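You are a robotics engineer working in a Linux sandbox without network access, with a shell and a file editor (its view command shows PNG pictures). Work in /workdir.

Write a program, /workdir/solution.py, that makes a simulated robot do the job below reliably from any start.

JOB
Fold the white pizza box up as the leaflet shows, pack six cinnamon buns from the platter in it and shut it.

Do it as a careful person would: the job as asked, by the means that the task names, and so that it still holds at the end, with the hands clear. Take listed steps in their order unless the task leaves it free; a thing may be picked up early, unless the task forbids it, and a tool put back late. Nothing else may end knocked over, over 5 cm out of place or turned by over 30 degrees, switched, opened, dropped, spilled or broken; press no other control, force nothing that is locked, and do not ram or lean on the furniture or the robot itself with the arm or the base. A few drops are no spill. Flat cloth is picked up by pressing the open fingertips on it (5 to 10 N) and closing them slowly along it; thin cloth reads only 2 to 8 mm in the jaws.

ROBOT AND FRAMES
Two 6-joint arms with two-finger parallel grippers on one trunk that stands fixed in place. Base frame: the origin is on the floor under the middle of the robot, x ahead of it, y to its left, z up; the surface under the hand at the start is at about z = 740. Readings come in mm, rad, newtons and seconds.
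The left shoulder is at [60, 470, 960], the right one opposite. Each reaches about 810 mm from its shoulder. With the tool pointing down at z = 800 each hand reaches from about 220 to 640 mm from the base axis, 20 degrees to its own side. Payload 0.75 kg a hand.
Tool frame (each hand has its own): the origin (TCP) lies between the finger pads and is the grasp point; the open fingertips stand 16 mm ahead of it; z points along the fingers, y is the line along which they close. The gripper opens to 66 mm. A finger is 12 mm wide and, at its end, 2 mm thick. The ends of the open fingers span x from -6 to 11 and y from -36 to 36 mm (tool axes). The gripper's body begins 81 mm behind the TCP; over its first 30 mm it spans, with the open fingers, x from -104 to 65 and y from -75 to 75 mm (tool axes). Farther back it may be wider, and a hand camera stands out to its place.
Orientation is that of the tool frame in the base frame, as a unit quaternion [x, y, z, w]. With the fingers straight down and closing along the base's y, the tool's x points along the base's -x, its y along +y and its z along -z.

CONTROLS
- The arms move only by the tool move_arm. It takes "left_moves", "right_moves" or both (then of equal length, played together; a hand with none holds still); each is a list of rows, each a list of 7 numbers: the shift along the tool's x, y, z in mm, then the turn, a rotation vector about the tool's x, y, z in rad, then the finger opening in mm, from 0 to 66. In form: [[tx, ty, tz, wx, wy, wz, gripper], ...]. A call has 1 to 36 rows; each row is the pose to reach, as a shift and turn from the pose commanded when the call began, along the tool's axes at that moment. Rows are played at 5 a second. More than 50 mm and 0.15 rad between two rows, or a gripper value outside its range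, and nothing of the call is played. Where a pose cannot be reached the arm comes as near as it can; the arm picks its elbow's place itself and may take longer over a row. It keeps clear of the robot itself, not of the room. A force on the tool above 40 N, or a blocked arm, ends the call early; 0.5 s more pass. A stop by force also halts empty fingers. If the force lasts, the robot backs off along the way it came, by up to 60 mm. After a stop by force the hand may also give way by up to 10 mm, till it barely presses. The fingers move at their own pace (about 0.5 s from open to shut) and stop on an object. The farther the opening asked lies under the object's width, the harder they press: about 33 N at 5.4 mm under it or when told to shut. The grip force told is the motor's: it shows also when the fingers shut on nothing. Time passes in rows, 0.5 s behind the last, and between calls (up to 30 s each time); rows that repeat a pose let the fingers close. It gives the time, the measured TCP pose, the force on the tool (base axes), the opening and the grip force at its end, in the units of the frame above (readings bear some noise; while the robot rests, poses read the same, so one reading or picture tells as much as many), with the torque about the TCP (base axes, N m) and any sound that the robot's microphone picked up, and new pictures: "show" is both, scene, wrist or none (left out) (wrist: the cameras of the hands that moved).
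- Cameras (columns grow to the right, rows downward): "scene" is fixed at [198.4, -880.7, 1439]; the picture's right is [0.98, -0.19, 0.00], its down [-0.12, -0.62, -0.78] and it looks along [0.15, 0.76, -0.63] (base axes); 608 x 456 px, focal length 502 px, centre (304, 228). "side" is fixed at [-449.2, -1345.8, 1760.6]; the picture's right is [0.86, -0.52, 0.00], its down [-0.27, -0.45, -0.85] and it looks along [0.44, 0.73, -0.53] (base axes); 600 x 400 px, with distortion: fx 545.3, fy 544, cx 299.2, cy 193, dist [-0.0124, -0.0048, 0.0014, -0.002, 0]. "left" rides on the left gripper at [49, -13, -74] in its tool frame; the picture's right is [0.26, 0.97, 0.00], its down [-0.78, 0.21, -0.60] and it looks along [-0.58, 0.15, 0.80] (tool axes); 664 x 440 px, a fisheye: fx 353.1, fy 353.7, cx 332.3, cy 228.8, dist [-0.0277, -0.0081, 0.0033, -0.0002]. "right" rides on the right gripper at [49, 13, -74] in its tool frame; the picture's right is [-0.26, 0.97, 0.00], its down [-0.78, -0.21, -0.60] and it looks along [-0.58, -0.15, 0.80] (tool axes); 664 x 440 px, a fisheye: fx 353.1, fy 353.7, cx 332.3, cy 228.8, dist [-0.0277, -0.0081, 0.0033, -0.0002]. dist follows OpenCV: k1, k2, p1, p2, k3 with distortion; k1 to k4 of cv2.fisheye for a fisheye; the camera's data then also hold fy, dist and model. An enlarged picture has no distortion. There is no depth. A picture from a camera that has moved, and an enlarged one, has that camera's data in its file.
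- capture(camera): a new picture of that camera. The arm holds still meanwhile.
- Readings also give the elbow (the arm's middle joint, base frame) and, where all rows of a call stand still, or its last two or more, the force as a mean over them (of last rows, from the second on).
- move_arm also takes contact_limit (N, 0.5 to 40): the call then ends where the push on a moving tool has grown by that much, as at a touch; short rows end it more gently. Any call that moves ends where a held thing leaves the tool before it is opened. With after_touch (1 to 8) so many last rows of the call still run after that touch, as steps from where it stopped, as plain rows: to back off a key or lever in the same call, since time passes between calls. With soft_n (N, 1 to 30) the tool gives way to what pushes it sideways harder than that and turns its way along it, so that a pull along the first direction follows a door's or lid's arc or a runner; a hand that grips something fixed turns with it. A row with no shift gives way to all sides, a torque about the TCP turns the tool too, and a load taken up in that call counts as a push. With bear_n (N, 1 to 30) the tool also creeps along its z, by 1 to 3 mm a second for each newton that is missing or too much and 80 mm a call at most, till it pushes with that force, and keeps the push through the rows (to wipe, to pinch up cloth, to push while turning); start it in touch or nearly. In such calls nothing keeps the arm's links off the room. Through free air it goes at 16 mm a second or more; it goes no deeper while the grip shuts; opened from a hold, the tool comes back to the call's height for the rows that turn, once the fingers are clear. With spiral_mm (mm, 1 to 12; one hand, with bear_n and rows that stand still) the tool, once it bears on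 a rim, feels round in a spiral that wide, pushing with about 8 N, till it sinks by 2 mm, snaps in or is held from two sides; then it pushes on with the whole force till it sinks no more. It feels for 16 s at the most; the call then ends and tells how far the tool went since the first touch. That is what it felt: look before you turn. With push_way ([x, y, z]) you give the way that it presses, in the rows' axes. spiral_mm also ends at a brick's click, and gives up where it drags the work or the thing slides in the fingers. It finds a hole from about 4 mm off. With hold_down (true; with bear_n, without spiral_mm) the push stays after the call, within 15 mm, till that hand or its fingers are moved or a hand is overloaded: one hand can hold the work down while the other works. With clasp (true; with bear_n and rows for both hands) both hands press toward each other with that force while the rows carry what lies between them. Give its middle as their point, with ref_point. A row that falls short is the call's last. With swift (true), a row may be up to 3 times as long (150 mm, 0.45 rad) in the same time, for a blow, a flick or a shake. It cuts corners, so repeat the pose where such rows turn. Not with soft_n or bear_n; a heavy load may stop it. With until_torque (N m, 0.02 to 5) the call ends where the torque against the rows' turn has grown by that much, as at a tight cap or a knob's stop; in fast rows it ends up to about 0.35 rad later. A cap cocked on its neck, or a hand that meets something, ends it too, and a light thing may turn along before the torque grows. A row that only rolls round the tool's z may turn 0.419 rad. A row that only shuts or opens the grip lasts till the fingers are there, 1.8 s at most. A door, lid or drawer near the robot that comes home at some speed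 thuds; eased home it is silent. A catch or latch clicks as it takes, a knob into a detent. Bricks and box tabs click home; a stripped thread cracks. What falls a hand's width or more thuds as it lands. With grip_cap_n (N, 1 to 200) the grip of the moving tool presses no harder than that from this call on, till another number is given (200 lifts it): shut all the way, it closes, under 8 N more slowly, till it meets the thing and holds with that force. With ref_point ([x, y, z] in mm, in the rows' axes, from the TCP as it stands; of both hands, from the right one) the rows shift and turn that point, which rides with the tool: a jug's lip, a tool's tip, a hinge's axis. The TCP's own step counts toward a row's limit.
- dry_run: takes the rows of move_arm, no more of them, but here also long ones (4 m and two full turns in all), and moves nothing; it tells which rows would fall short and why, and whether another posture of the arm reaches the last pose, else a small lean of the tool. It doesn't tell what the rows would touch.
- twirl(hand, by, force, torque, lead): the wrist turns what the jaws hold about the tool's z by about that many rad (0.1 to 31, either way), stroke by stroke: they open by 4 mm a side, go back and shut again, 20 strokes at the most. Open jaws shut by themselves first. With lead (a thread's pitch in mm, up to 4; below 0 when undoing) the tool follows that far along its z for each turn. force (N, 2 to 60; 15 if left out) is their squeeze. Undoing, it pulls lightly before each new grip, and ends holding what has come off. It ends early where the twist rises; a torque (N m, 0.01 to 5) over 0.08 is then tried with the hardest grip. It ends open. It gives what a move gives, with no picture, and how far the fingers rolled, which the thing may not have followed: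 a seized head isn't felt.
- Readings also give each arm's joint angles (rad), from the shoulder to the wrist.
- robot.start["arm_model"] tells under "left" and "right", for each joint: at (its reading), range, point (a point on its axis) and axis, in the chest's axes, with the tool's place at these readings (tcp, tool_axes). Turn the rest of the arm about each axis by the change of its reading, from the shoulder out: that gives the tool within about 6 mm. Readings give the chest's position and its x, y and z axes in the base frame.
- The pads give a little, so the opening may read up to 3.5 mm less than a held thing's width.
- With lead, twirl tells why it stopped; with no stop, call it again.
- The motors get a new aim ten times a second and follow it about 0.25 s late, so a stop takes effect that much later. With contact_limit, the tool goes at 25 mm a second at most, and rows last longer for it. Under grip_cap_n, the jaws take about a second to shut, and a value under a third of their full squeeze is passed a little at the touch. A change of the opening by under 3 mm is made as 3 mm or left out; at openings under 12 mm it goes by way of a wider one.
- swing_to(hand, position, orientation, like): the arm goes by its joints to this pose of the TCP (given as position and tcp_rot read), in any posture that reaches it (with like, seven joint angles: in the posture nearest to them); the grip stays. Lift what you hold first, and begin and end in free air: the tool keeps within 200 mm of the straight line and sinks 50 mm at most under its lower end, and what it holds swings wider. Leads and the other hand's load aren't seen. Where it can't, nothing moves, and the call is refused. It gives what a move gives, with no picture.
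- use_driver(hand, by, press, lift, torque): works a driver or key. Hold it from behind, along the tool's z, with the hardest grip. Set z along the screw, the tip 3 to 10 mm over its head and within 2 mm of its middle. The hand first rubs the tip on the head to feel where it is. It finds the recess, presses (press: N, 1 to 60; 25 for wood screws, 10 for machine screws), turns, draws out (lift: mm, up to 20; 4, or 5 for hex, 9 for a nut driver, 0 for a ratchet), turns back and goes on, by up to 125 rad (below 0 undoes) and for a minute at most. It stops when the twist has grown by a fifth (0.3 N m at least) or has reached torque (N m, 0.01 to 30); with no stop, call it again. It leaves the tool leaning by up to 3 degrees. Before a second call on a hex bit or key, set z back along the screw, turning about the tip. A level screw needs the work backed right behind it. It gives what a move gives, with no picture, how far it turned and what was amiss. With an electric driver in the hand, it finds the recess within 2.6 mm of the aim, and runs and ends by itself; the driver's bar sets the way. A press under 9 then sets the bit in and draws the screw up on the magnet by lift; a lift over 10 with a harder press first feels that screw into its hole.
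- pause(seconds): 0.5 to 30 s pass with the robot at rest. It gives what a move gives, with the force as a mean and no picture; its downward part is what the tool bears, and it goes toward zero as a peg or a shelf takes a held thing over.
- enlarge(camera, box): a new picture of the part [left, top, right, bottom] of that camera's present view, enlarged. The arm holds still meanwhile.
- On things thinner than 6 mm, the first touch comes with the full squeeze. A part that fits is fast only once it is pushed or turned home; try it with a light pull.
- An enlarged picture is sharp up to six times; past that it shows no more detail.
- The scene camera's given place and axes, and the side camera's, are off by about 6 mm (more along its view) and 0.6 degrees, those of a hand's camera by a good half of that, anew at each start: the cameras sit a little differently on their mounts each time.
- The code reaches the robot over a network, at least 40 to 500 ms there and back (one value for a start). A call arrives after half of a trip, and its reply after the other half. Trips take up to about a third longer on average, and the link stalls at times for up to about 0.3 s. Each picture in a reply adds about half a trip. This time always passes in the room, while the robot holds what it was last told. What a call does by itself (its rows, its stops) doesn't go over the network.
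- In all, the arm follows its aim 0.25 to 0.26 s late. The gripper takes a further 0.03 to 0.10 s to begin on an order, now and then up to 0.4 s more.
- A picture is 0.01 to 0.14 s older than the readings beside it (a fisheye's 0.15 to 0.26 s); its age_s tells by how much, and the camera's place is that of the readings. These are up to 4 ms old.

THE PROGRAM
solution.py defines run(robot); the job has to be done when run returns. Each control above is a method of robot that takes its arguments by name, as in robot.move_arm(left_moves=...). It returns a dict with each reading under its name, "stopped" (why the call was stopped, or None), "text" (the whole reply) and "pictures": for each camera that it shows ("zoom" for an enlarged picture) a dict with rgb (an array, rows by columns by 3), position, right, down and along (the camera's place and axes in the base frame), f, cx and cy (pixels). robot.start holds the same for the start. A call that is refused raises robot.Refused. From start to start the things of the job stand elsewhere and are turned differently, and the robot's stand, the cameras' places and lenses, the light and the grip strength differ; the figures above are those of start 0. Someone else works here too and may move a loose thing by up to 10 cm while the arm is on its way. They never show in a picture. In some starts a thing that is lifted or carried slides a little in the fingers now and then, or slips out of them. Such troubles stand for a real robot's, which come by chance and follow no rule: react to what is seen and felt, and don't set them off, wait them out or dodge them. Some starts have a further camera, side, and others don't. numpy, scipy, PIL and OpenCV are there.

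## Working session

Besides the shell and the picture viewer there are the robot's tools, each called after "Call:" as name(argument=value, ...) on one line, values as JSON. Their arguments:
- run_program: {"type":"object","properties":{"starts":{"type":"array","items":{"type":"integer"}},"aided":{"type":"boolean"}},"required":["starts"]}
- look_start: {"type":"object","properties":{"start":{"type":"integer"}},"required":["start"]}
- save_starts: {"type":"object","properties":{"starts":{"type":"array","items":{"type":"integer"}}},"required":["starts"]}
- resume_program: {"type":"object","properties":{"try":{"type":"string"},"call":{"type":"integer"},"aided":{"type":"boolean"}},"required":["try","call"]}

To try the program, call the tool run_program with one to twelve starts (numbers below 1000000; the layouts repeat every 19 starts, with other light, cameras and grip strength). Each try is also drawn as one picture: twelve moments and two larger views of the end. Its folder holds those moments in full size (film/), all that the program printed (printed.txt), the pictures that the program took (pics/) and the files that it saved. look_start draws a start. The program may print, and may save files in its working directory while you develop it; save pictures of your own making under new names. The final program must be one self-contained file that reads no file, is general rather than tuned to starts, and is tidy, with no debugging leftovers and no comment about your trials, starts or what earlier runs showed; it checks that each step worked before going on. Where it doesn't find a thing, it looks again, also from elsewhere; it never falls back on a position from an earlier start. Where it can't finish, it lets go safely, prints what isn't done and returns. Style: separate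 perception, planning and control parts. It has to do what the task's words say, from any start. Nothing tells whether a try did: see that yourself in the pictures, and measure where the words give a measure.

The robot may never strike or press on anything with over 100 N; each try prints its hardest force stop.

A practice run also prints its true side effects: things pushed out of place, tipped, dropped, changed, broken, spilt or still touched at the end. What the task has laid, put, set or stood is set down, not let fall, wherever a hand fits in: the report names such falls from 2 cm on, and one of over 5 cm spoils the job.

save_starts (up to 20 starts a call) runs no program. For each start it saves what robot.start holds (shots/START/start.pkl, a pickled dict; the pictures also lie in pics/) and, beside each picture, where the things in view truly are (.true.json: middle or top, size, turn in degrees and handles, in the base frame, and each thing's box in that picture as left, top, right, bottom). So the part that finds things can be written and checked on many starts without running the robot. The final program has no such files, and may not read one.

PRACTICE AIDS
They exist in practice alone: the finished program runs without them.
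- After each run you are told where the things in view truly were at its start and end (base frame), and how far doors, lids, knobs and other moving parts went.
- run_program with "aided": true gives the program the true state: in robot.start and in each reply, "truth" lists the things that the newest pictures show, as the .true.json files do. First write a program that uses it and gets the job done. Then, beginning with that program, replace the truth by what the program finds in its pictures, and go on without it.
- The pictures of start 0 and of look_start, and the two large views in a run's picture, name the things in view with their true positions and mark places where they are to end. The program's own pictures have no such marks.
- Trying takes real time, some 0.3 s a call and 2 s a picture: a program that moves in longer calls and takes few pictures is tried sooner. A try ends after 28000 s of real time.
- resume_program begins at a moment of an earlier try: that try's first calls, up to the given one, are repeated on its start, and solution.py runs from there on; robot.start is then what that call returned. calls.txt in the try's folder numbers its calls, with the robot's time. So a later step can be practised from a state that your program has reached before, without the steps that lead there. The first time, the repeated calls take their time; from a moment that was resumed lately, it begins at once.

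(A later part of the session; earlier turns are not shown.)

```bash
cd /workdir && ls; ls dev | head -100; cat dev/build.py
```

```text
dev
pics
runs
shots
solution.py
src
start0
G
L
M
S
__pycache__
arm0.py
build.py
cal0.pkl
cal0.py
cal1.py
cal2.py
ck
ed.py
exp.py
final.py
final_086.py
final_088.py
final_092.py
final_093.py
fing.py
h.py
harness_solution.py
kin0.py
lib0.py
mont.py
obs.pkl
outline.py
rect.py
rect_raw.png
revive.py
sag0.py
sag1.py
sag2.py
sag3.py
sag4.py
sol_exp1.py
sol_harness.py
t_bun.py
t_cal.py
t_edge.py
t_find.py
t_look.py
t_obs.py
t_pack.py
t_plan.py
t_shut.py
t_white.py
tip0.py
tip1.py
top.py
v.py
vb.py
vis0.py
vv.py
x.py
x_peek81.py
x_roll.py
x_shut81.py
y.py
import glob
open('/workdir/dev/final.py','w').write(''.join(open(f).read() for f in sorted(glob.glob('/workdir/src/*.py'))))
```

```bash
cd /workdir && cat src/e_job.py
```

```text
# ======================================================================================
# The job
# ======================================================================================

BUN_VIEWS = ((-30, 300), (-75, 280), (-110, 330), (0, 420))     # yaws and heights; the fingers hide some of each view


class Job:
    def __init__(self, robot):
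        self.robot, self.left, self.right = robot, Arm(robot, "left"), Arm(robot, "right")
        self.left.other, self.right.other = self.right, self.left
        self.box, self.frame, self.room = Box(0, 0, 0), None, None

    def steps(self):
        return [("find the blank", self.survey),
                ("clear the blank", self.clear_blank),
                ("fold the sides up", lambda: self.each(self.fold, SIDES, self.poses_of(*FRONT_EARS))),
                ("turn the front ears in", lambda: self.each(self.fold_front_ear, FRONT_EARS)),
                ("crease the inner wall", lambda: self.fold(ROLL)),
                ("crease the front wall", lambda: self.fold(FRONT_WALL)),
                ("lock the front wall", self.lock_front_wall),
                ("turn the back ears in", lambda: self.each(self.fold_back_ear, BACK_EARS)),
                ("fold the lid's wings", lambda: self.each(self.fold, WINGS)),
                ("fold the lid's flap", lambda: self.fold(FLAP)),
                ("raise the back wall", self.raise_back_wall),
                ("pack the buns", self.pack),
                ("shut the lid", self.shut)]

    def persist(self, step):
        """Do a step, and begin it anew if a hand is stopped on the way."""
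        for _ in range(3):
            try:
                return step()
            except Stopped as stop:
                why = stop
                self.retire()
        raise Failed(f"a hand was stopped again and again ({why})")

    def retire(self):
        """Let go, and take both hands away from the work, the higher one first."""
        for arm in sorted((self.left, self.right), key=lambda arm: -arm.pose[2, 3]):
            with contextlib.suppress(Stopped):
                arm.grip(min(OPEN, arm.gap + 16))
                self.park(arm)

    # ---- Looking

    def park(self, arm):
        lift_clear(arm, 200)
        arm.travel(PARKED[arm.side], OPEN)

    def fixed_pictures(self):
        for camera in ("scene", "side"):
            if camera in self.robot.start["pictures"]:
                yield Picture(self.robot.capture(camera=camera)["pictures"][camera])

    def survey(self):
        """Find the blank, calibrate both arms on it, and map what else stands on the table."""
        self.park(self.left)
        for attempt in range(4):
            pictures = itertools.chain(self.fixed_pictures(), [self.right.picture()])
            self.box = max((find_blank(picture, self.box) for picture in pictures), key=lambda found: found[1])[0]
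            shots = {arm: [] for arm in (self.left, self.right)}
            for arm, other in ((self.right, self.left), (self.left, self.right)):
                for view in calibration_views(arm, self.box):
                    arm.travel(view, OPEN)
                    shots[arm].append(arm.capture())
                self.park(arm)
            shots[self.left].append(self.left.capture())
            if self.calibrate_on(shots):
                pictures = [arm.picture(*shot) for arm in shots for shot in shots[arm]]
                self.room = Room(standing_things(pictures, self.box), self.look_for_platter())
                return self.park(self.left)
        raise Failed("the flat blank was not found")

    def calibrate_on(self, shots):
        sightings = []
        for arm in shots:
            for data, joints in shots[arm]:
                picture = arm.picture(data, joints)
                covariance = sight_blank(picture, self.box)
                if covariance is not None:
                    sightings.append((arm, joints, np.linalg.inv(self.box.frame) @ picture.place, covariance))
        if any(sum(sighting[0] is arm for sighting in sightings) < 4 for arm in shots):
            return False
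        fingers = {arm: sight_fingers([data for data, _ in shots[arm]], arm.given_mount, arm.gap) for arm in shots}
        self.box, misfits = calibrate(list(shots), sightings, fingers, self.box)
        self.frame = self.box.frame
        return misfits.max() < 4

    def look_for_platter(self):
        lift_clear(self.left)
        for x, y in ((300, 130), (380, 130), (320, 240), (330, 30)):
            self.left.travel(pose([x, y, 1030], DOWN), OPEN)
            platter = find_platter(self.left.picture())
            if platter is not None:
                return platter
        raise Failed("the platter was not found")

    def hover(self, arm, spot=(0, -20, 0), yaw=None, height=290, ahead=14):
        """Bring a hand's camera over a spot of the box."""
        yaw = (90 if arm is self.right else -60) if yaw is None else yaw
        lift_clear(arm)
        arm.travel(view_pose(arm, carry(self.box.frame, spot), rot_z(yaw) @ DOWN, height, ahead), OPEN)

    def pictures(self, arm):
        """The hand's picture. The right one's comes with the left one's, if that hand is parked."""
        parked = np.linalg.norm(self.left.pose[:3, 3] - PARKED["left"][:3, 3]) < 20
        return [arm.picture()] + ([self.left.picture()] if arm is self.right and parked else [])

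    def look(self, arm, worked=()):
        """Bring the box up to date from where the hand is, or else from farther off. Returns the hand's picture."""
        pictures = self.pictures(arm)
        found = track_box(pictures, self.box, worked)
        spot = self.box.moved(0, 0, 0).corners(worked or ["base"]).mean(0) * [0.7, 0.7, 0]
        for share, yaw, height in ((1, None, 320), (0, None, 420), (1, 0, 380), (0, 40 if arm is self.right else -100, 380)):
            if found is None:
                self.hover(arm, share * spot, yaw, height, 20)
                pictures = self.pictures(arm)
                found = (track_box(pictures, self.box, worked, 40, 12)
                         or track_box(pictures, search_place(pictures, self.box, PANELS, 120, 24, 12), worked)
                         or track_box(pictures[:1], find_blank(pictures[0], self.box)[0], worked, 40, 12))
        if found is None:
            raise Failed("the box was lost from sight")
        self.box, self.frame = found
        return pictures[0]

    # ---- Placing the box

    @contextlib.contextmanager
    def working(self, arm):
        """However a move at the box ends, the hand comes clear of it."""
        with contextlib.suppress(Stopped):
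            yield
        lift_clear(arm)

    def poses_of(self, *parts):
        return [(self.right, tool) for part in parts for tool in part.key_poses()]

    def make_room(self, hands, later=()):
        """Slide the box until the hands' poses are within reach and clear of everything. True if it was moved."""
        for attempt in range(5):
            if self.room.margin(self.box, hands) > 5:
                break
            movers = [(None, DRAG)] + [(side, handle(side)) for side in ("left side", "right side")
                                       if self.box.angles[side] > 60
                                       and self.room.margin(self.box, [(self.right, handle(side))]) > -3]
            options = [(*self.room.best_place(self.box, hands, (self.right, tool), bool(side), later), side)
                       for side, tool in movers]
            goal, _, side = max(options, key=lambda option: option[1] + 3 * bool(option[2]))
            shift = np.array([goal.x - self.box.x, goal.y - self.box.y])
            if np.linalg.norm(shift) < 4 and abs(goal.yaw - self.box.yaw) < 2:
                break
            with self.working(self.right):
                if side:
                    slide_by_side(self.right, side, self.frame, goal.frame)
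                else:
                    drag(self.right, self.frame, shift)
            self.box = goal
            self.hover(self.right)
            self.look(self.right)
        if self.room.margin(self.box, hands) < -12:
            raise Failed("there is no room to work on the box")
        return attempt > 0

    # ---- Folding

    def look_at_crease(self, crease, worked=()):
        """The hand is turned as it will work, so that its own errors are the same in both."""
        arm, tool = self.right, self.frame @ crease.hand(0, 0, 0)
        lift_clear(arm)
        arm.travel(view_pose(arm, tool[:3, 3], tool[:3, :3], 280, 22), OPEN)
        self.look(arm, worked)

    def fold(self, crease, later=()):
        """Work a crease until its flap stays up."""
        arm, folded_over, hovering = self.right, 0, False
        for _ in range(10):
            if crease.angle(self.box) > crease.goal - 3 * max(0, folded_over - 1):
                return
            if self.make_room(self.poses_of(crease), later) or not hovering:
                self.look_at_crease(crease)
            pinch = Pinch(arm, self.frame, crease, self.box)
            with self.working(arm):
                arm.travel(raised(pinch.hand(pinch.tilt, pinch.gap), 75), pinch.gap)
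                pinch.run()
            self.look_at_crease(crease, [crease.name])
            folded_over, hovering = folded_over + pinch.folds_over, True
        raise Failed(f"the {crease.name} would not stay up")

    def fold_front_ear(self, ear, later):
        arm = self.right
        for attempt in range(6):
            if self.box.angles[ear.name] > 74 - 2 * attempt:
                return
            if self.box.angles[ear.name] < 30 and self.box.angles[ear.side.name] < 76:
                self.fold(ear.side)
            self.make_room(self.poses_of(ear), later)
            self.hover(arm, ear.middle, 0, 230)
            self.look(arm)
            with self.working(arm):
                sweep_ear(arm, self.frame, ear)
            self.box = self.box.bent({ear.side.name: ear.SIDE_AFTER})
            self.hover(arm, ear.middle, 0, 230)
            self.look(arm, [ear.name])
        raise Failed(f"the {ear.name} would not stay in")

    def fold_back_ear(self, ear, later):
        """An ear that stays much short of square would jam the back wall."""
        for attempt in range(4):
            if self.box.angles[ear.name] > 87 - 2 * attempt:
                return
            self.make_room([(self.left, ear.HOLD)] + self.poses_of(ear), later)
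            self.hover(self.right, (0, -60, 0), 0)
            self.look(self.right)
            with self.working(self.left), self.working(self.right):
                hold_down(self.left, self.frame @ ear.HOLD)
                sweep_back_ear(self.right, self.frame, ear, 162 if attempt else 157)
            self.park(self.left)
            self.box = self.box.bent({ear.name: 92.0})
            self.hover(self.right, (0, -60, 0), 0)
            self.look(self.right, [ear.name])
        raise Failed(f"the {ear.name} would not stay in")

    def each(self, step, parts, later=()):
        """Do a step for a pair of parts, first for the one at which there is more room, here or else after a slide."""
        def room_at(part):
            hands = self.poses_of(part)
            elsewhere = self.room.best_place(self.box, hands, (self.right, DRAG), False)[0]
            return max(self.room.margin(self.box, hands), min(self.room.margin(elsewhere, hands), 15) / 3)

        first, second = sorted(parts, key=room_at, reverse=True)
        step(first, self.poses_of(second) + list(later))
        step(second, later)

    def square_sides(self):
        for side in SIDES:
            if self.box.angles[side.name] < 80:
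                self.make_room([(self.right, handle(side.name))])
                self.hover(self.right)
                self.look(self.right)
                with self.working(self.right):
                    square_side(self.right, side.name, self.frame)
                self.box = self.box.bent({side.name: max(self.box.angles[side.name], 82)})

    def roll_front_wall(self):
        """One go at the front wall, with both hands."""
        left, right = self.left, self.right
        hold_down(right, self.frame @ RollOver.HOLD, 10)
        left.travel(view_pose(left, carry(self.box.frame, [0, 110, 0]), rot_z(-70) @ DOWN, 240, 30), OPEN)
        self.look(left)
        lock, clicked = WallLock(left, right, self.frame), False
        try:
            lock.stand_up(self.box.angles["front wall"])
            lock.square_sides()
            if lock.roll():
                self.box = self.box.bent(RollOver.ROLLED)
                lock.steady()
                for shift in (0, 3, -3):
                    self.hover(right, (40, -20, 0))
                    self.look(right)
                    ridge = RollOver.on_ridge(RollOver.RIDGE + shift, left.tips_in(self.frame)[0])
                    clicked = lock.seat(self.frame @ ridge)
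                    if clicked:
                        break
        finally:
            self.box = self.box.bent(LOCKED) if clicked else RollOver.sprung(self.box)
            lock.let_go()

    def is_locked(self):
        self.hover(self.right, (0, 20, 0), None, 320, 18)
        self.look(self.right, ["front wall"])
        return abs(self.box.angles["front wall"] - 90) < 7

    def lock_front_wall(self):
        attempts = 0
        while not self.is_locked():
            attempts += 1
            if attempts > 6:
                raise Failed("the front wall would not lock")
            self.square_sides()
            self.make_room(RollOver.key_poses(self.left, self.right))
            self.hover(self.right)
            self.look(self.right)
            with self.working(self.left), self.working(self.right):
                self.roll_front_wall()
            self.park(self.left)
        self.box = self.box.bent(LOCKED)

    def look_at_lid(self):
        self.hover(self.right, (0, -150, 0), 0, 400)
        self.look(self.right, ["back wall"])

    def raise_back_wall(self):
        for _ in range(3):
            self.make_room(Lid.key_poses(self.left, self.right) + [(self.left, tool) for tool in Packing.key_poses()])
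            self.hover(self.right, (0, -150, 0), 0)
            self.look(self.right)
            with self.working(self.left):
                hold_front_wall(self.left, self.frame)
                with contextlib.suppress(Stopped):
                    raise_lid(self.right, self.frame, self.box)
                lift_clear(self.right, 260)
            self.park(self.left)
            self.box = self.box.bent({"back wall": 35.0, "lid": 3.0})
            self.look_at_lid()
            if self.box.angles["back wall"] > 14:
                return
            self.each(self.fold_back_ear, BACK_EARS)
        raise Failed("the back wall would not stay up")

    # ---- The buns

    def buns_in(self, picture):
        """The buns that a picture shows on the platter, on the card and on the table, as points under their middles."""
        found = []
        for floor in (PLATTER_TOP, TABLE + CARD / 2):
            buns = find_buns(picture, floor, picture.centre_on(floor), 280)
            on_platter = platter_holds(self.room.platter, buns)
            found += [[*bun, floor] for bun in buns[on_platter == (floor == PLATTER_TOP)]]
        return np.reshape(found, (-1, 3))

    def loose_buns(self, expected=1):
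        """The buns on and about the platter, from as many views as it takes to see the expected number."""
        loose = np.empty((0, 3))
        for yaw, height in BUN_VIEWS:
            lift_clear(self.left)
            self.left.travel(view_pose(self.left, self.room.platter[:3, 3], rot_z(yaw) @ DOWN, height, 22), OPEN)
            buns = self.buns_in(self.left.picture())
            loose = merge_buns(loose, buns[(buns[:, 2] == PLATTER_TOP) | ~self.box.is_near(buns, 0)])
            if len(loose) >= expected:
                break
        return loose

    def packed_buns(self, expected):
        """The (u, v) of the buns in the box, from as many views as it takes to see the expected number."""
        packed = np.empty((0, 2))
        for yaw, height in BUN_VIEWS:
            self.hover(self.left, (0, 0, 0), yaw, height, 24)
            buns = self.buns_in(self.look(self.left))
            buns = carry(np.linalg.inv(self.frame), buns)[:, :2]
            packed = merge_buns(packed, buns[np.all(abs(buns) < (HALF_WIDTH, HALF_DEPTH), 1)])
            if len(packed) >= expected:
                break
        return packed

    def close_in_on(self, bun, buns):
        """Bring the left hand's fingertips just over one of the buns, aiming anew on the way.

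        Returns the grasp and its lean, or None if the bun is no longer there.
        """
        arm = self.left
        yaw, lean = Packing.grasp(arm, bun, buns[np.any(buns != bun, 1), :2])
        lift_clear(arm)
        for distance, tolerance in ((110, 22), (40, 12)):
            arm.travel(Packing.hand(bun, yaw, lean) @ pose([0, 0, -distance]), OPEN)
            arm.settle(2, Arm.FREE_TRIM, 1)
            bun = next((seen for seen in self.buns_in(arm.picture()) if np.linalg.norm(seen - bun) < tolerance), None)
            if bun is None:
                return None
        return Packing.hand(bun, yaw, lean), lean

    def stray_buns(self):
        for yaw in (90, 20):
            self.hover(self.right, (0, 20, 0), yaw, 340)
            buns = self.buns_in(self.look(self.right))
            strays = buns[(buns[:, 2] < PLATTER_TOP) & self.box.is_near(buns, 60)]
            if len(strays):
                break
        return strays

    def clear_blank(self):
        """Put any bun that lies on the blank, or close to it, back on the platter."""
        arm = self.left
        for _ in range(6):
            strays = self.stray_buns()
            if not len(strays):
                return
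            self.park(self.right)
            others = self.loose_buns(BUNS - len(strays))[:, :2]
            spot = Packing.free_spot(self.room.platter, others)
            aimed = self.close_in_on(strays[0], strays)
            if aimed:
                with self.working(arm):
                    move_bun(arm, aimed[0], Packing.hand(spot, *Packing.grasp(arm, spot, others, [aimed[1]])))
            self.park(arm)
        raise Failed("the blank could not be cleared")

    def pack(self):
        arm, expected, smooth = self.left, 0, False
        self.park(self.right)
        for _ in range(3 * BUNS):
            packed = self.packed_buns(expected)
            if len(packed) >= BUNS:
                return
            if not smooth or len(packed) < expected:
                with contextlib.suppress(Failed):
                    self.room.set_platter(self.look_for_platter())
            loose = self.loose_buns()
            if not len(loose):
                raise Failed(f"only {len(packed)} buns were found")
            aimed = self.close_in_on(Packing.first_bun(arm, loose), loose)
            expected, smooth = len(packed) + bool(aimed), bool(aimed)
            if aimed:
                with self.working(arm):
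                    move_bun(arm, aimed[0], Packing.next_place(arm, self.frame, packed, aimed[1]))
        raise Failed("the buns would not go into the box")

    # ---- Shutting

    def face_front_wall(self, yaw=-95, lean=12):
        """Bring the left hand's camera before the box, where the lid is never in its way."""
        lift_clear(self.left)
        self.left.travel(view_pose(self.left, self.box.frame[:3, 3], rot_x(-lean) @ rot_z(yaw) @ DOWN, 300, 22), OPEN)

    def is_shut(self):
        for view in ((-100, 20), (-80, 5)):
            self.face_front_wall(*view)
            self.left.wait(3)
            picture = self.left.picture()
            found = track_box([picture], self.box.bent(Lid.SHUT), ["lid"])
            if found and not self.box.is_near(self.buns_in(picture), 0).any():
                self.box = found[0]
                return lid_is_down(picture, *found)
        self.box = self.box.bent(Lid.SPRUNG)
        return False

    def shut(self):
        for _ in range(4):
            self.face_front_wall()
            self.look(self.left, ["back wall"])
            left_frame = self.frame
            self.look_at_lid()
            shutting, slope = Shutting(self.left, self.right, left_frame, self.frame), Lid.slope(self.box)
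            with self.working(self.left):
                with contextlib.suppress(Stopped):
                    if slope > 140 or shutting.tuck(slope):
                        shutting.press_home()
                lift_clear(self.right, 260)
            if self.is_shut():
                return
        raise Failed("the lid would not stay shut")


def run(robot):
    job = Job(robot)
    steps = job.steps()
    try:
        while steps:
            job.persist(steps[0][1])
            print("Done:", steps.pop(0)[0])
    except (Failed, robot.Refused) as why:
        print(f"Not done: {', '.join(name for name, _ in steps)}; {why}")
    job.retire()
```

```bash
cd /workdir && cat src/c_planning.py
```

```text
# ======================================================================================
# Planning
# ======================================================================================

ACROSS = rot_z(90) @ DOWN               # fingers down, closing along x
CLEAR = 110.0                           # fingertips this far above the card pass over the walls
PARKED = {"left": pose([340, 200, 1030], rot_x(-38) @ rot_z(-90) @ DOWN),       # its camera overlooks the box
          "right": pose([310, -540, 1040], DOWN)}


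def view_pose(arm, target, rotation, height, ahead=16):
    """Tool pose whose camera is `height` over the table and has the target `ahead` degrees off the fingers' line."""
    ray = rotation @ [-sin(ahead), 0, cos(ahead)]
    camera = np.array([*target[:2], TABLE]) + ray * height / ray[2]
    tool = pose(camera - rotation @ arm.mount[:3, 3], rotation)
    tool[0, 3] = np.clip(tool[0, 3], 285, 450)
    for _ in range(40):
        if not arm.kinematics.reaches(tool):
            tool[:2, 3] += 10 * unit(arm.kinematics.shoulder[:2] - tool[:2, 3])
    return tool


def calibration_views(arm, box):
    """Poses that show the blank from many directions, so that each joint's offset tells."""
    views = {"right": ((0, 0, 0, 360, 14), (-25, -15, -15, 290, 12), (0, 0, -15, 260, 14), (45, 25, 0, 300, 14),
                       (90, 0, -22, 300, 20), (90, 0, 0, 330, 20), (90, 0, 0, 230, 25)),
             "left": ((-90, 0, 0, 380, 30), (-120, -10, -10, 330, 25), (-90, 0, -20, 330, 20),
                      (-50, 0, -15, 330, 22), (-30, -25, -10, 280, 20), (0, -35, 0, 330, 12))}[arm.side]
    target = carry(box.frame, [0, 60 if arm.side == "left" else 0, 0])
    return [view_pose(arm, target, rot_z(yaw) @ rot_x(side) @ rot_y(lean) @ DOWN, height, ahead)
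            for yaw, side, lean, height, ahead in views]


def tips_at(first, second, roll=0.0):
    """Tool pose and opening that put the two fingertips on two points, the tool's y pointing toward +v."""
    first, second = np.array(first, float), np.array(second, float)
    across = unit(second - first) * np.sign(second[1] - first[1])
    along = unit([0, 0, -1] + across * across[2])
    rotation = np.stack([np.cross(across, along), across, along], 1) @ rot_y(roll)
    return tool_pose(np.eye(4), (first + second) / 2, rotation), np.linalg.norm(second - first)


def raised(tool, height):
    return pose([0, 0, height]) @ tool


class Crease:
    """A crease that is worked with one fingertip on the card beside it and the other on the flap's edge.

    Card springs back, so a flap is raised in several goes and at last folded over to `overfold`
    and, if `pressed`, pressed down there.
    """

    def __init__(self, name, middle, inward, length, goal, overfold=None, pressed=False, flip=False, panels=(),
                 insets=(7, 14), tilt=54):
        self.name, self.length, self.goal, self.overfold, self.pressed = name, length, goal, overfold, pressed
        self.frame, self.panels = pose([*middle, CARD], rot_z(inward)), [name, *panels]
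        self.insets, self.tilt = insets, tilt
        self.rotation, self.inner_finger = rot_z(-90 if flip else 90) @ DOWN, 0.5 if flip else -0.5

    def angle(self, box):
        return box.angles[self.name] + (box.angles["wall top"] if self.name == "inner wall" else 0)

    def overhang(self, box):
        """How far beyond the crease the flap reaches."""
        return -carry(np.linalg.inv(box.frame @ self.frame), box.corners(self.panels))[:, 0].min()

    def hand(self, inset, tilt, gap, height=0.0, lean=0.0):
        rotation = rot_y(tilt) @ self.rotation @ rot_y(np.interp(tilt, (6, 26), (0, lean)))
        return tool_pose(self.frame, [inset, 0, height], rotation, self.inner_finger * gap)

    def side_lean(self, arm, frame, inset):
        """The least lean along the crease that keeps the wrist bent while the hand rocks."""
        def pitch(lean):
            least = min(arm.kinematics.inverse(frame @ self.hand(inset, tilt, 40, 0, lean))[4] for tilt in range(0, 55, 3))
            return min(least, Kinematics.LEAST_PITCH)

        return max((0, 6, -6, 12, -12, 18, -18), key=pitch)

    def tilt_of(self, tool):
        inward = self.frame[:3, :3].T @ tool[:3, 1] * self.inner_finger
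        return np.degrees(np.arctan2(-inward[2], inward[0]))

    def key_poses(self):
        return [self.hand(7, -2.5, OPEN), self.hand(7, self.tilt, 55), self.hand(self.length - 5, 40, 30)]


SIDES = [Crease("left side", (HALF_WIDTH, 0), 180, WALL, 82, 148, pressed=True, flip=True),
         Crease("right side", (-HALF_WIDTH, 0), 0, WALL, 82, 148, pressed=True)]
ROLL = Crease("inner wall", (-16, 147), -90, 50.5, 84, 160, insets=(2, 2))
FRONT_WALL = Crease("front wall", (-16, HALF_DEPTH), -90, 61, 13, panels=["wall top", "inner wall"], tilt=45)
WINGS = [Crease("left lid wing", (LID_HALF_WIDTH, -236), 180, 45.2, 86, 172, flip=True),
         Crease("right lid wing", (-LID_HALF_WIDTH, -236), 0, 45.2, 86, 172)]
FLAP = Crease("lid flap", (-16, LID_HINGE - LID_DEPTH), 90, 45, 33, flip=True)      # its spring holds the lid shut


class Ear:
    """A front ear is swept inward by one fingertip, which circles the other one as that presses on the base."""

    PIVOT, SIDE_AFTER = (15, -43), 70.0       # the sweep leaves the side leaning outward
    SWEEP = [(-23, 10), (-10, 17), (0, 20), (14, 19), (25, 8), (30, -8), (33, -22), (32, -34)]
    RETURN = [(32, -34), (33, -28), (33, -21), (32, -14), (31, -7), (30, 0), (28, 7), (26, 14)]

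    def __init__(self, hand):
        self.name, self.sign = f"{hand} front ear", 1 if hand == "left" else -1
        self.middle, self.side = np.array([70 * self.sign, 75, 0]), SIDES[hand == "right"]

    def hand(self, tip):
        """Tool pose and opening with the sweeping fingertip so far inside the side and beyond the ear's crease."""
        def point(inside, beyond, height):
            return self.sign * (HALF_WIDTH - inside), 83.7 + beyond, CARD + height

        return tips_at(point(*self.PIVOT, 0), point(*tip, 0.06 * np.linalg.norm(np.subtract(tip, self.PIVOT))))

    def path(self):
        sweep = [tip for a, b in zip(self.SWEEP, self.SWEEP[1:]) for tip in np.linspace(a, b, 4)[1:]]
        return [self.hand(tip) for tip in sweep + self.RETURN]

    def key_poses(self):
        return [self.hand(tip)[0] for tip in self.SWEEP[::2] + self.SWEEP[-1:]]


class BackEar:
    """A back ear is swept in by the closed fingertips, while the other hand presses on the base."""

    HOLD = tool_pose(np.eye(4), [-5, 30, CARD + 1], rot_x(-22) @ DOWN @ rot_y(-15))
    RADIUS, HEIGHT = 40.0, 34.0

    def __init__(self, hand):
        self.name, self.sign = f"{hand} back ear", 1 if hand == "left" else -1

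    def hand(self, angle):
        point = [self.sign * (HALF_WIDTH - self.RADIUS * sin(angle)), -83.7 - self.RADIUS * cos(angle), self.HEIGHT]
        return tool_pose(np.eye(4), point, rot_x(15) @ DOWN)

    def path(self, end):
        angles = (*range(-30, 131, 10), *np.linspace(137, end, 4), *[end] * 4, *range(142, 50, -12))
        return [self.hand(angle) for angle in angles]

    def key_poses(self):
        return [self.hand(angle) for angle in (-35, 90, 155)]


FRONT_EARS, BACK_EARS = [Ear("right"), Ear("left")], [BackEar("right"), BackEar("left")]


class RollOver:
    """The left hand's way of standing the front wall up and rolling the inner wall down over the ears."""

    ACROSS_AT, LEANS, MIDDLE = -5.0, (38.0, 55.0), 83.5
    HOLD = tool_pose(np.eye(4), [-15, -25, CARD], rot_x(30) @ DOWN, -5)
    ROLLED, RIDGE = {**LOCKED, "wall top": 58.0, "inner wall": 121.0, "left side": 88.0, "right side": 88.0}, 81.5

    @staticmethod
    def sprung(box):
        """The box after the wall has sprung back. The wall top keeps a bend if the inner wall has ever been down."""
        return box.bent({"front wall": 54.0, "wall top": 31.0 if box.angles["wall top"] > 25 else 6.0, "inner wall": 82.0,
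                         "left side": 82.0, "right side": 82.0, "left front ear": 86.0, "right front ear": 86.0})

    @classmethod
    def hand(cls, outer, inner):
        """Tool pose and opening for the fingertips' (v, height) outside and inside the wall."""
        lean = np.degrees(np.arctan2(inner[1] - outer[1], outer[0] - inner[0]))
        return tips_at([cls.ACROSS_AT, *inner], [cls.ACROSS_AT, *outer], np.interp(lean, (5, 35), (-25, 0)))

    @classmethod
    def behind_wall(cls, angle, radius):
        outer = np.array([HALF_DEPTH + 1 + radius * cos(angle) + CARD / 2, CARD / 2 + radius * sin(angle)])
        lean = np.interp(angle, (15, 50), cls.LEANS)
        return cls.hand(outer, outer + OPEN * np.array([-cos(lean), sin(lean)]))

    @classmethod
    def approach(cls, wall):
        return cls.behind_wall(max(7, wall - 15), 62)[0]

    @classmethod
    def raising(cls, wall):
        """Up behind the wall, and with the inner finger onto the inner wall, just beside the ridge."""
        start = max(8, wall - 14)
        return ([cls.behind_wall(start, 54)]
                + [cls.behind_wall(angle, 47 - angle / 18) for angle in range(10, 91, 16) if angle > start]
                + [cls.hand((89, height), inner) for height, *inner in ((42, 58, 90), (41, 66, 80), (40, 72, 70), (40, 74, 65))])

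    @classmethod
    def clamp(cls):
        return cls.hand((88.3, 39), (74, 63))

    @classmethod
    def rolling(cls):
        """The inner fingertip slides away from the ridge as it presses, and so draws the wall top over."""
        tips = ((31, 64, 52), (27, 60, 46), (23, 57, 40), (21, 57, 34), (20, 60, 29), (19, 65, 24), (19, 71, 21), (19, 77, 20))
        return [cls.hand((86.5, height), inner) for height, *inner in tips]

    @staticmethod
    def squaring(sign):
        """The right hand's pose astride a side, and the opening that stands the side upright. It leans off the robot."""
        lean, opening = (3, 0) if sign > 0 else (16, 9)
        return tool_pose(np.eye(4), [sign * (HALF_WIDTH - 1 - opening / 3), -45, 24],
                         rot_y(-sign * lean) @ rot_x(15) @ ACROSS), opening

    @staticmethod
    def astride(v, height, lean=0.0):
        """The left hand's fingertips on both sides of the doubled wall."""
        return tool_pose(np.eye(4), [-27, v, height], rot_x(lean) @ DOWN @ rot_y(-25))

    @staticmethod
    def on_ridge(v, left_at=-27):
        """The right hand's closed fingertips on the wall top, with their edges across it, and clear of the left hand."""
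        return tool_pose(np.eye(4), [np.clip(left_at + 107, 80, 90), v, 58], rot_y(18) @ ACROSS)

    @classmethod
    def key_poses(cls, left, right):
        return ([(left, tool) for tool in (cls.approach(0), cls.rolling()[-1][0], cls.astride(cls.MIDDLE, 5))]
                + [(right, tool) for tool in (cls.HOLD, cls.squaring(1)[0], cls.squaring(-1)[0], cls.on_ridge(cls.RIDGE))])


class Lid:
    """The right hand's ways of raising the back wall and shutting the lid, while the left one holds the front wall.

    Points are (v, height) in the box frame. A hand with a positive lean lies toward the front.
    """

    SHUT = {"back wall": 88.0, "lid": 93.0, "lid flap": 86.0, "left lid wing": 89.0, "right lid wing": 89.0}
    SPRUNG = {"back wall": 45.0, "lid": 40.0, "lid flap": 55.0}

    @staticmethod
    def slope(box):
        """How steeply the lid's far edge is seen from the foot of the back wall."""
        return box.angles["back wall"] + 0.75 * box.angles["lid"]

    @staticmethod
    def point(wall, lid, along, inside=0.0):
        """The point so far along the lid from its crease, and so far to its inner side."""
        slope = wall + lid
        return np.array([-HALF_DEPTH + (LID_HINGE + HALF_DEPTH) * cos(wall) - along * cos(slope) + inside * sin(slope),
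                         CARD / 2 - (LID_HINGE + HALF_DEPTH) * sin(wall) + along * sin(slope) + inside * cos(slope)])

    @staticmethod
    def hand(point, lean, finger=0.0):
        return tool_pose(np.eye(4), [0, *point], rot_x(-lean) @ DOWN, finger)

    @classmethod
    def by_flap(cls, slope, rest):
        """The flap, which rests at an angle of its own, between the fingers, with the lid at this slope."""
        wall, lid, flap = min(slope, 90), max(slope - 90, 0), np.interp(slope, (0, 100), (rest + 10, 35))
        return cls.hand(cls.point(wall, lid, LID_DEPTH + 22 * cos(flap), 22 * sin(flap)), slope + flap - 90)

    @classmethod
    def from_behind(cls, slope):
        """Tool pose and opening with the front finger on the lid; at last the other one stands behind the back wall."""
        wall, lid = min(slope, 90), max(slope - 90, 0)
        tip = cls.point(wall, lid, np.interp(lid, (0, 45, 52, 58), (138, 50, 50, 55)), -CARD / 2)
        lean = np.interp(lid, (0, 58, 80), (-50, -40, -22))
        backstop = (tip[0] + HALF_DEPTH + CARD / 2) / cos(lean)
        gap = np.interp(lid, (52, 58), (OPEN, min(OPEN, backstop)))
        return cls.hand(tip, lean, gap / 2), gap

    @classmethod
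    def on_flap(cls, lid, flap):
        """The point of the flap's outer face on which the left hand pushes."""
        return cls.point(90, lid, LID_DEPTH + 26 * cos(flap) + CARD / 2 * sin(flap), 26 * sin(flap) - CARD / 2 * cos(flap))

    @classmethod
    def key_poses(cls, left, right):
        return ([(left, tool) for tool in (ON_RIDGE, cls.hand((120, 175), 42), cls.hand((73, 48), 22))]
                + [(right, tool) for tool in (cls.by_flap(0, 40), cls.by_flap(100, 40), cls.from_behind(148)[0])])


class Packing:
    """Where the buns go, and how the left hand holds them: leaning, for reach, with its camera on the lower side."""

    SLOTS = np.array([(58, -38), (-58, -38), (0, -38), (58, 22), (-58, 22), (0, 22)], float)
    LIMITS = np.array([(-64, -52), (64, 42)], float)        # of a bun's middle, so that the lid's flaps pass it
    HELD = np.array([TIP_X, 0, 9])
    FINGERS = np.array([(x + widening * up, s * (BUN_RADIUS + 3.7 + 0.46 * up), TIP_Z - up) for up in range(0, 65, 4)
                        for x, widening in ((8.8, 0.19), (3.8, 0), (-1.3, -0.35)) for s in (-1, 1)])
    BODY = np.array([(x, y, -68) for x in (35, 63) for y in (-27, 1)] + [(65, y, -81) for y in (-40, 0, 40)]
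                    + [(x, y, -81) for x in (-20, 20) for y in (-75, 75)] + [(-104, y, -81) for y in (-30, 30)])

    @classmethod
    def hand(cls, point, yaw, lean, tilt=0.0):
        """Tool pose that holds a bun with the middle of its underside at a point."""
        rotation = rot_z(yaw) @ rot_y(tilt) @ rot_x(-lean) @ rot_z(-90) @ DOWN
        return pose(np.add(point, [0, 0, BUN_HEIGHT / 2]) - rotation @ cls.HELD, rotation)

    @classmethod
    def ease(cls, arm, tool):
        return min(arm.kinematics.ease(tool), carry(tool, cls.BODY)[:, 0].min() - Room.STAND_TOP)

    @staticmethod
    def off_buns(points, buns, floor):
        """The least distance of the points from the buns."""
        beside = np.linalg.norm(points[:, None, :2] - buns, axis=-1) - BUN_RADIUS
        return np.maximum(beside, points[:, 2:] - floor - BUN_HEIGHT).min(initial=np.inf)

    @classmethod
    def grasp(cls, arm, point, others, leans=(24, 30, 36, 42)):
        """The yaw and lean at which to take a bun on the table or the platter, or to set it down there."""
        toward = arm.kinematics.shoulder - point

        def score(option):
            tool = cls.hand(point, *option)
            ease = min(cls.ease(arm, tool @ pose([0, 0, -back])) for back in (0, 110))
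            return min(ease, 8) + min(cls.off_buns(carry(tool, cls.FINGERS), others, point[2]), 12) - option[1] / 6

        yaws = np.degrees(np.arctan2(-toward[0], toward[1])) + np.array([0, -15, 15, -30, 30, -45, 45, -60, -75])
        return max(itertools.product(yaws, leans), key=score)

    @staticmethod
    def first_bun(arm, buns):
        """The nearest bun goes first: the hand leans over its place to take the others."""
        return buns[np.linalg.norm(buns - arm.kinematics.shoulder, axis=1).argmin()]

    @classmethod
    def next_place(cls, arm, frame, packed, held_at):
        """Tool pose that sets a bun, held at this lean, in the next free place between the packed ones (u, v)."""
        def room(place):
            return np.linalg.norm(packed - place, axis=1).min(initial=np.inf) - 2 * BUN_RADIUS

        slot = max(cls.SLOTS, key=lambda place: min(room(place), -15))
        places = np.clip(slot + Grid((-20, 21), (-20, 21), 4).xy.reshape(-1, 2), *cls.LIMITS)
        places = sorted(places, key=lambda place: np.linalg.norm(place - slot) - 3 * min(room(place), 6))[:5]

        def score(option):
            place, yaw, lean, tilt = option
            tool = cls.hand([*place, CARD], yaw, lean, tilt)
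            u, v, height = (points := carry(tool, np.vstack([cls.FINGERS, cls.BODY]))).T
            off_walls = np.maximum(np.min([100 - abs(u), 78 - v, v + 81], 0), height - 57).min()
            return (min(off_walls, 4) + min(cls.off_buns(points, packed, CARD), 2) + 2 * min(room(place), 5)
                    + 2 * min(cls.ease(arm, frame @ tool), 3) - 0.4 * np.linalg.norm(place - slot)
                    - 0.2 * np.hypot(lean - held_at, tilt))

        options = itertools.product(places, range(-30, 46, 15), range(16, 41, 4), (-8, -4, 0, 4, 8))
        place, yaw, lean, tilt = max(options, key=score)
        return frame @ cls.hand([*place, CARD + BUN_RADIUS * sin(np.hypot(lean - held_at, tilt))], yaw, lean, tilt)

    @classmethod
    def key_poses(cls):
        return [cls.hand([*cls.SLOTS[0], CARD], 25, 32), cls.hand([*cls.SLOTS[1], CARD], -10, 30, 6)]

    @staticmethod
    def free_spot(platter, buns):
        """The spot on the platter that lies farthest from its buns."""
        half = PLATTER / 2 - BUN_RADIUS - 15
        spots = carry(platter, Grid(*[(-h, h + 1) for h in half], 5).points(PLATTER_TOP - TABLE).reshape(-1, 3))
        return max(spots, key=lambda spot: np.linalg.norm(buns - spot[:2], axis=1).min(initial=np.inf))


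def handle(side):
    """Tool pose, in the box frame, that holds a standing side between the fingers."""
    return tool_pose(np.eye(4), [HALF_WIDTH if side == "left side" else -HALF_WIDTH, 0, 24], ACROSS)


ON_RIDGE = tool_pose(np.eye(4), [0, 66, 57], rot_x(-56) @ DOWN)     # the closed fingers lie across the front wall
DRAG = tool_pose(np.eye(4), [0, -40, CARD], ACROSS)


class Room:
    """Tells how much space the box and the hands have at any place on the table."""

    STAND_FOOT, STAND_TOP = 125.0, 182.0        # the robot's stand ends at these x
    HAND = np.array([(x, y, -81) for x in (-104, -20, 65) for y in (-75, 0, 75)]
                    + [(x, y, -200) for x in (-40, 40) for y in (-40, 40)] + [(4, -45, 0), (4, 45, 0)])

    def __init__(self, standing, platter):
        self.standing, self.to_standing = standing, self.distances(standing)
        self.set_platter(platter)

    def set_platter(self, platter):
        self.platter, self.to_anything = platter, self.distances(self.standing | platter_holds(platter, WORK_AREA.xy))

    @staticmethod
    def distances(mask):
        outside, inside = (cv2.distanceTransform(np.uint8(m), cv2.DIST_L2, 5) for m in (~mask, mask))
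        return np.minimum(outside - inside, 100) * WORK_AREA.step

    def margins(self, places, box, hands):
        """The least clearance of the card and of the (arm, pose in the box frame) pairs at each (x, y, yaw)."""
        places = np.atleast_2d(places)

        def placed(points):
            flat = (points[:, 0] + 1j * points[:, 1]) * np.exp(1j * np.radians(places[:, 2:]))
            return np.stack([flat.real + places[:, :1], flat.imag + places[:, 1:2]], -1)

        def clearance(points, distances, edge):
            xy = placed(points)
            cells = np.clip(np.round(WORK_AREA.cells(xy)).astype(int), 0, np.subtract(distances.shape[::-1], 1))
            return np.minimum(distances[cells[..., 1], cells[..., 0]], xy[..., 0] - edge).min(1, initial=np.inf)

        outline = cv2.convexHull(np.float32(box.moved(0, 0, 0).corners()[:, :2]))[:, 0]
        outline = np.concatenate([np.linspace(a, b, int(np.linalg.norm(b - a) / 40) + 1, endpoint=False)
                                  for a, b in zip(outline, np.roll(outline, -1, 0))])
        margins = [clearance(outline, self.to_anything, self.STAND_FOOT)]
        for arm, tool in hands:
            points, wrist = carry(tool, self.HAND), carry(tool, [[0, 0, -Kinematics.HAND]])
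            reach = np.linalg.norm(placed(wrist)[:, 0] - arm.kinematics.shoulder[:2], axis=1)
            commanded = carry(tool @ arm.misreading(box.frame @ tool), self.HAND[:9])
            margins += [clearance(points[points[:, 2] < 45], self.to_anything, self.STAND_FOOT),
                        clearance(points, self.to_standing, 0), placed(commanded)[..., 0].min(1) - self.STAND_TOP,
                        Kinematics.REACH - np.hypot(reach, TABLE + wrist[0, 2] - arm.kinematics.shoulder[2])]
        return np.min(margins, 0)

    def margin(self, box, hands):
        return self.margins([box.x, box.y, box.yaw], box, hands)[0]

    def best_place(self, box, hands, mover, may_turn, later=()):
        """The roomiest place for the hands' work, and if possible for later work, that the mover can slide the box to."""
        here = np.array([box.x, box.y, box.yaw])
        yaws = np.r_[box.yaw, np.arange(-16, 17, 4)] if may_turn else [box.yaw]
        places = np.array(list(itertools.product(np.arange(300, 521, 6), np.arange(-300, -20, 6), yaws)), float)
        tightest = np.min([self.margins(here + share * (places - here), box, [mover])
                           for share in (0.15, 0.35, 0.6, 0.8, 1)], 0)
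        places = np.vstack([here, places[tightest > min(2, self.margin(box, [mover]) - 2)]])
        margins = self.margins(places, box, hands)
        scores = (np.minimum(margins, 12) + np.minimum(margins, 28) + 0.6 * np.clip(self.margins(places, box, later), -10, 20)
                  - 0.02 * np.linalg.norm((places - here)[:, :2], axis=1) - 0.04 * abs(places[:, 1] + 200)
                  - 0.7 * abs(places[:, 2]))
        return box.moved(*places[scores.argmax()]), scores.max()
```

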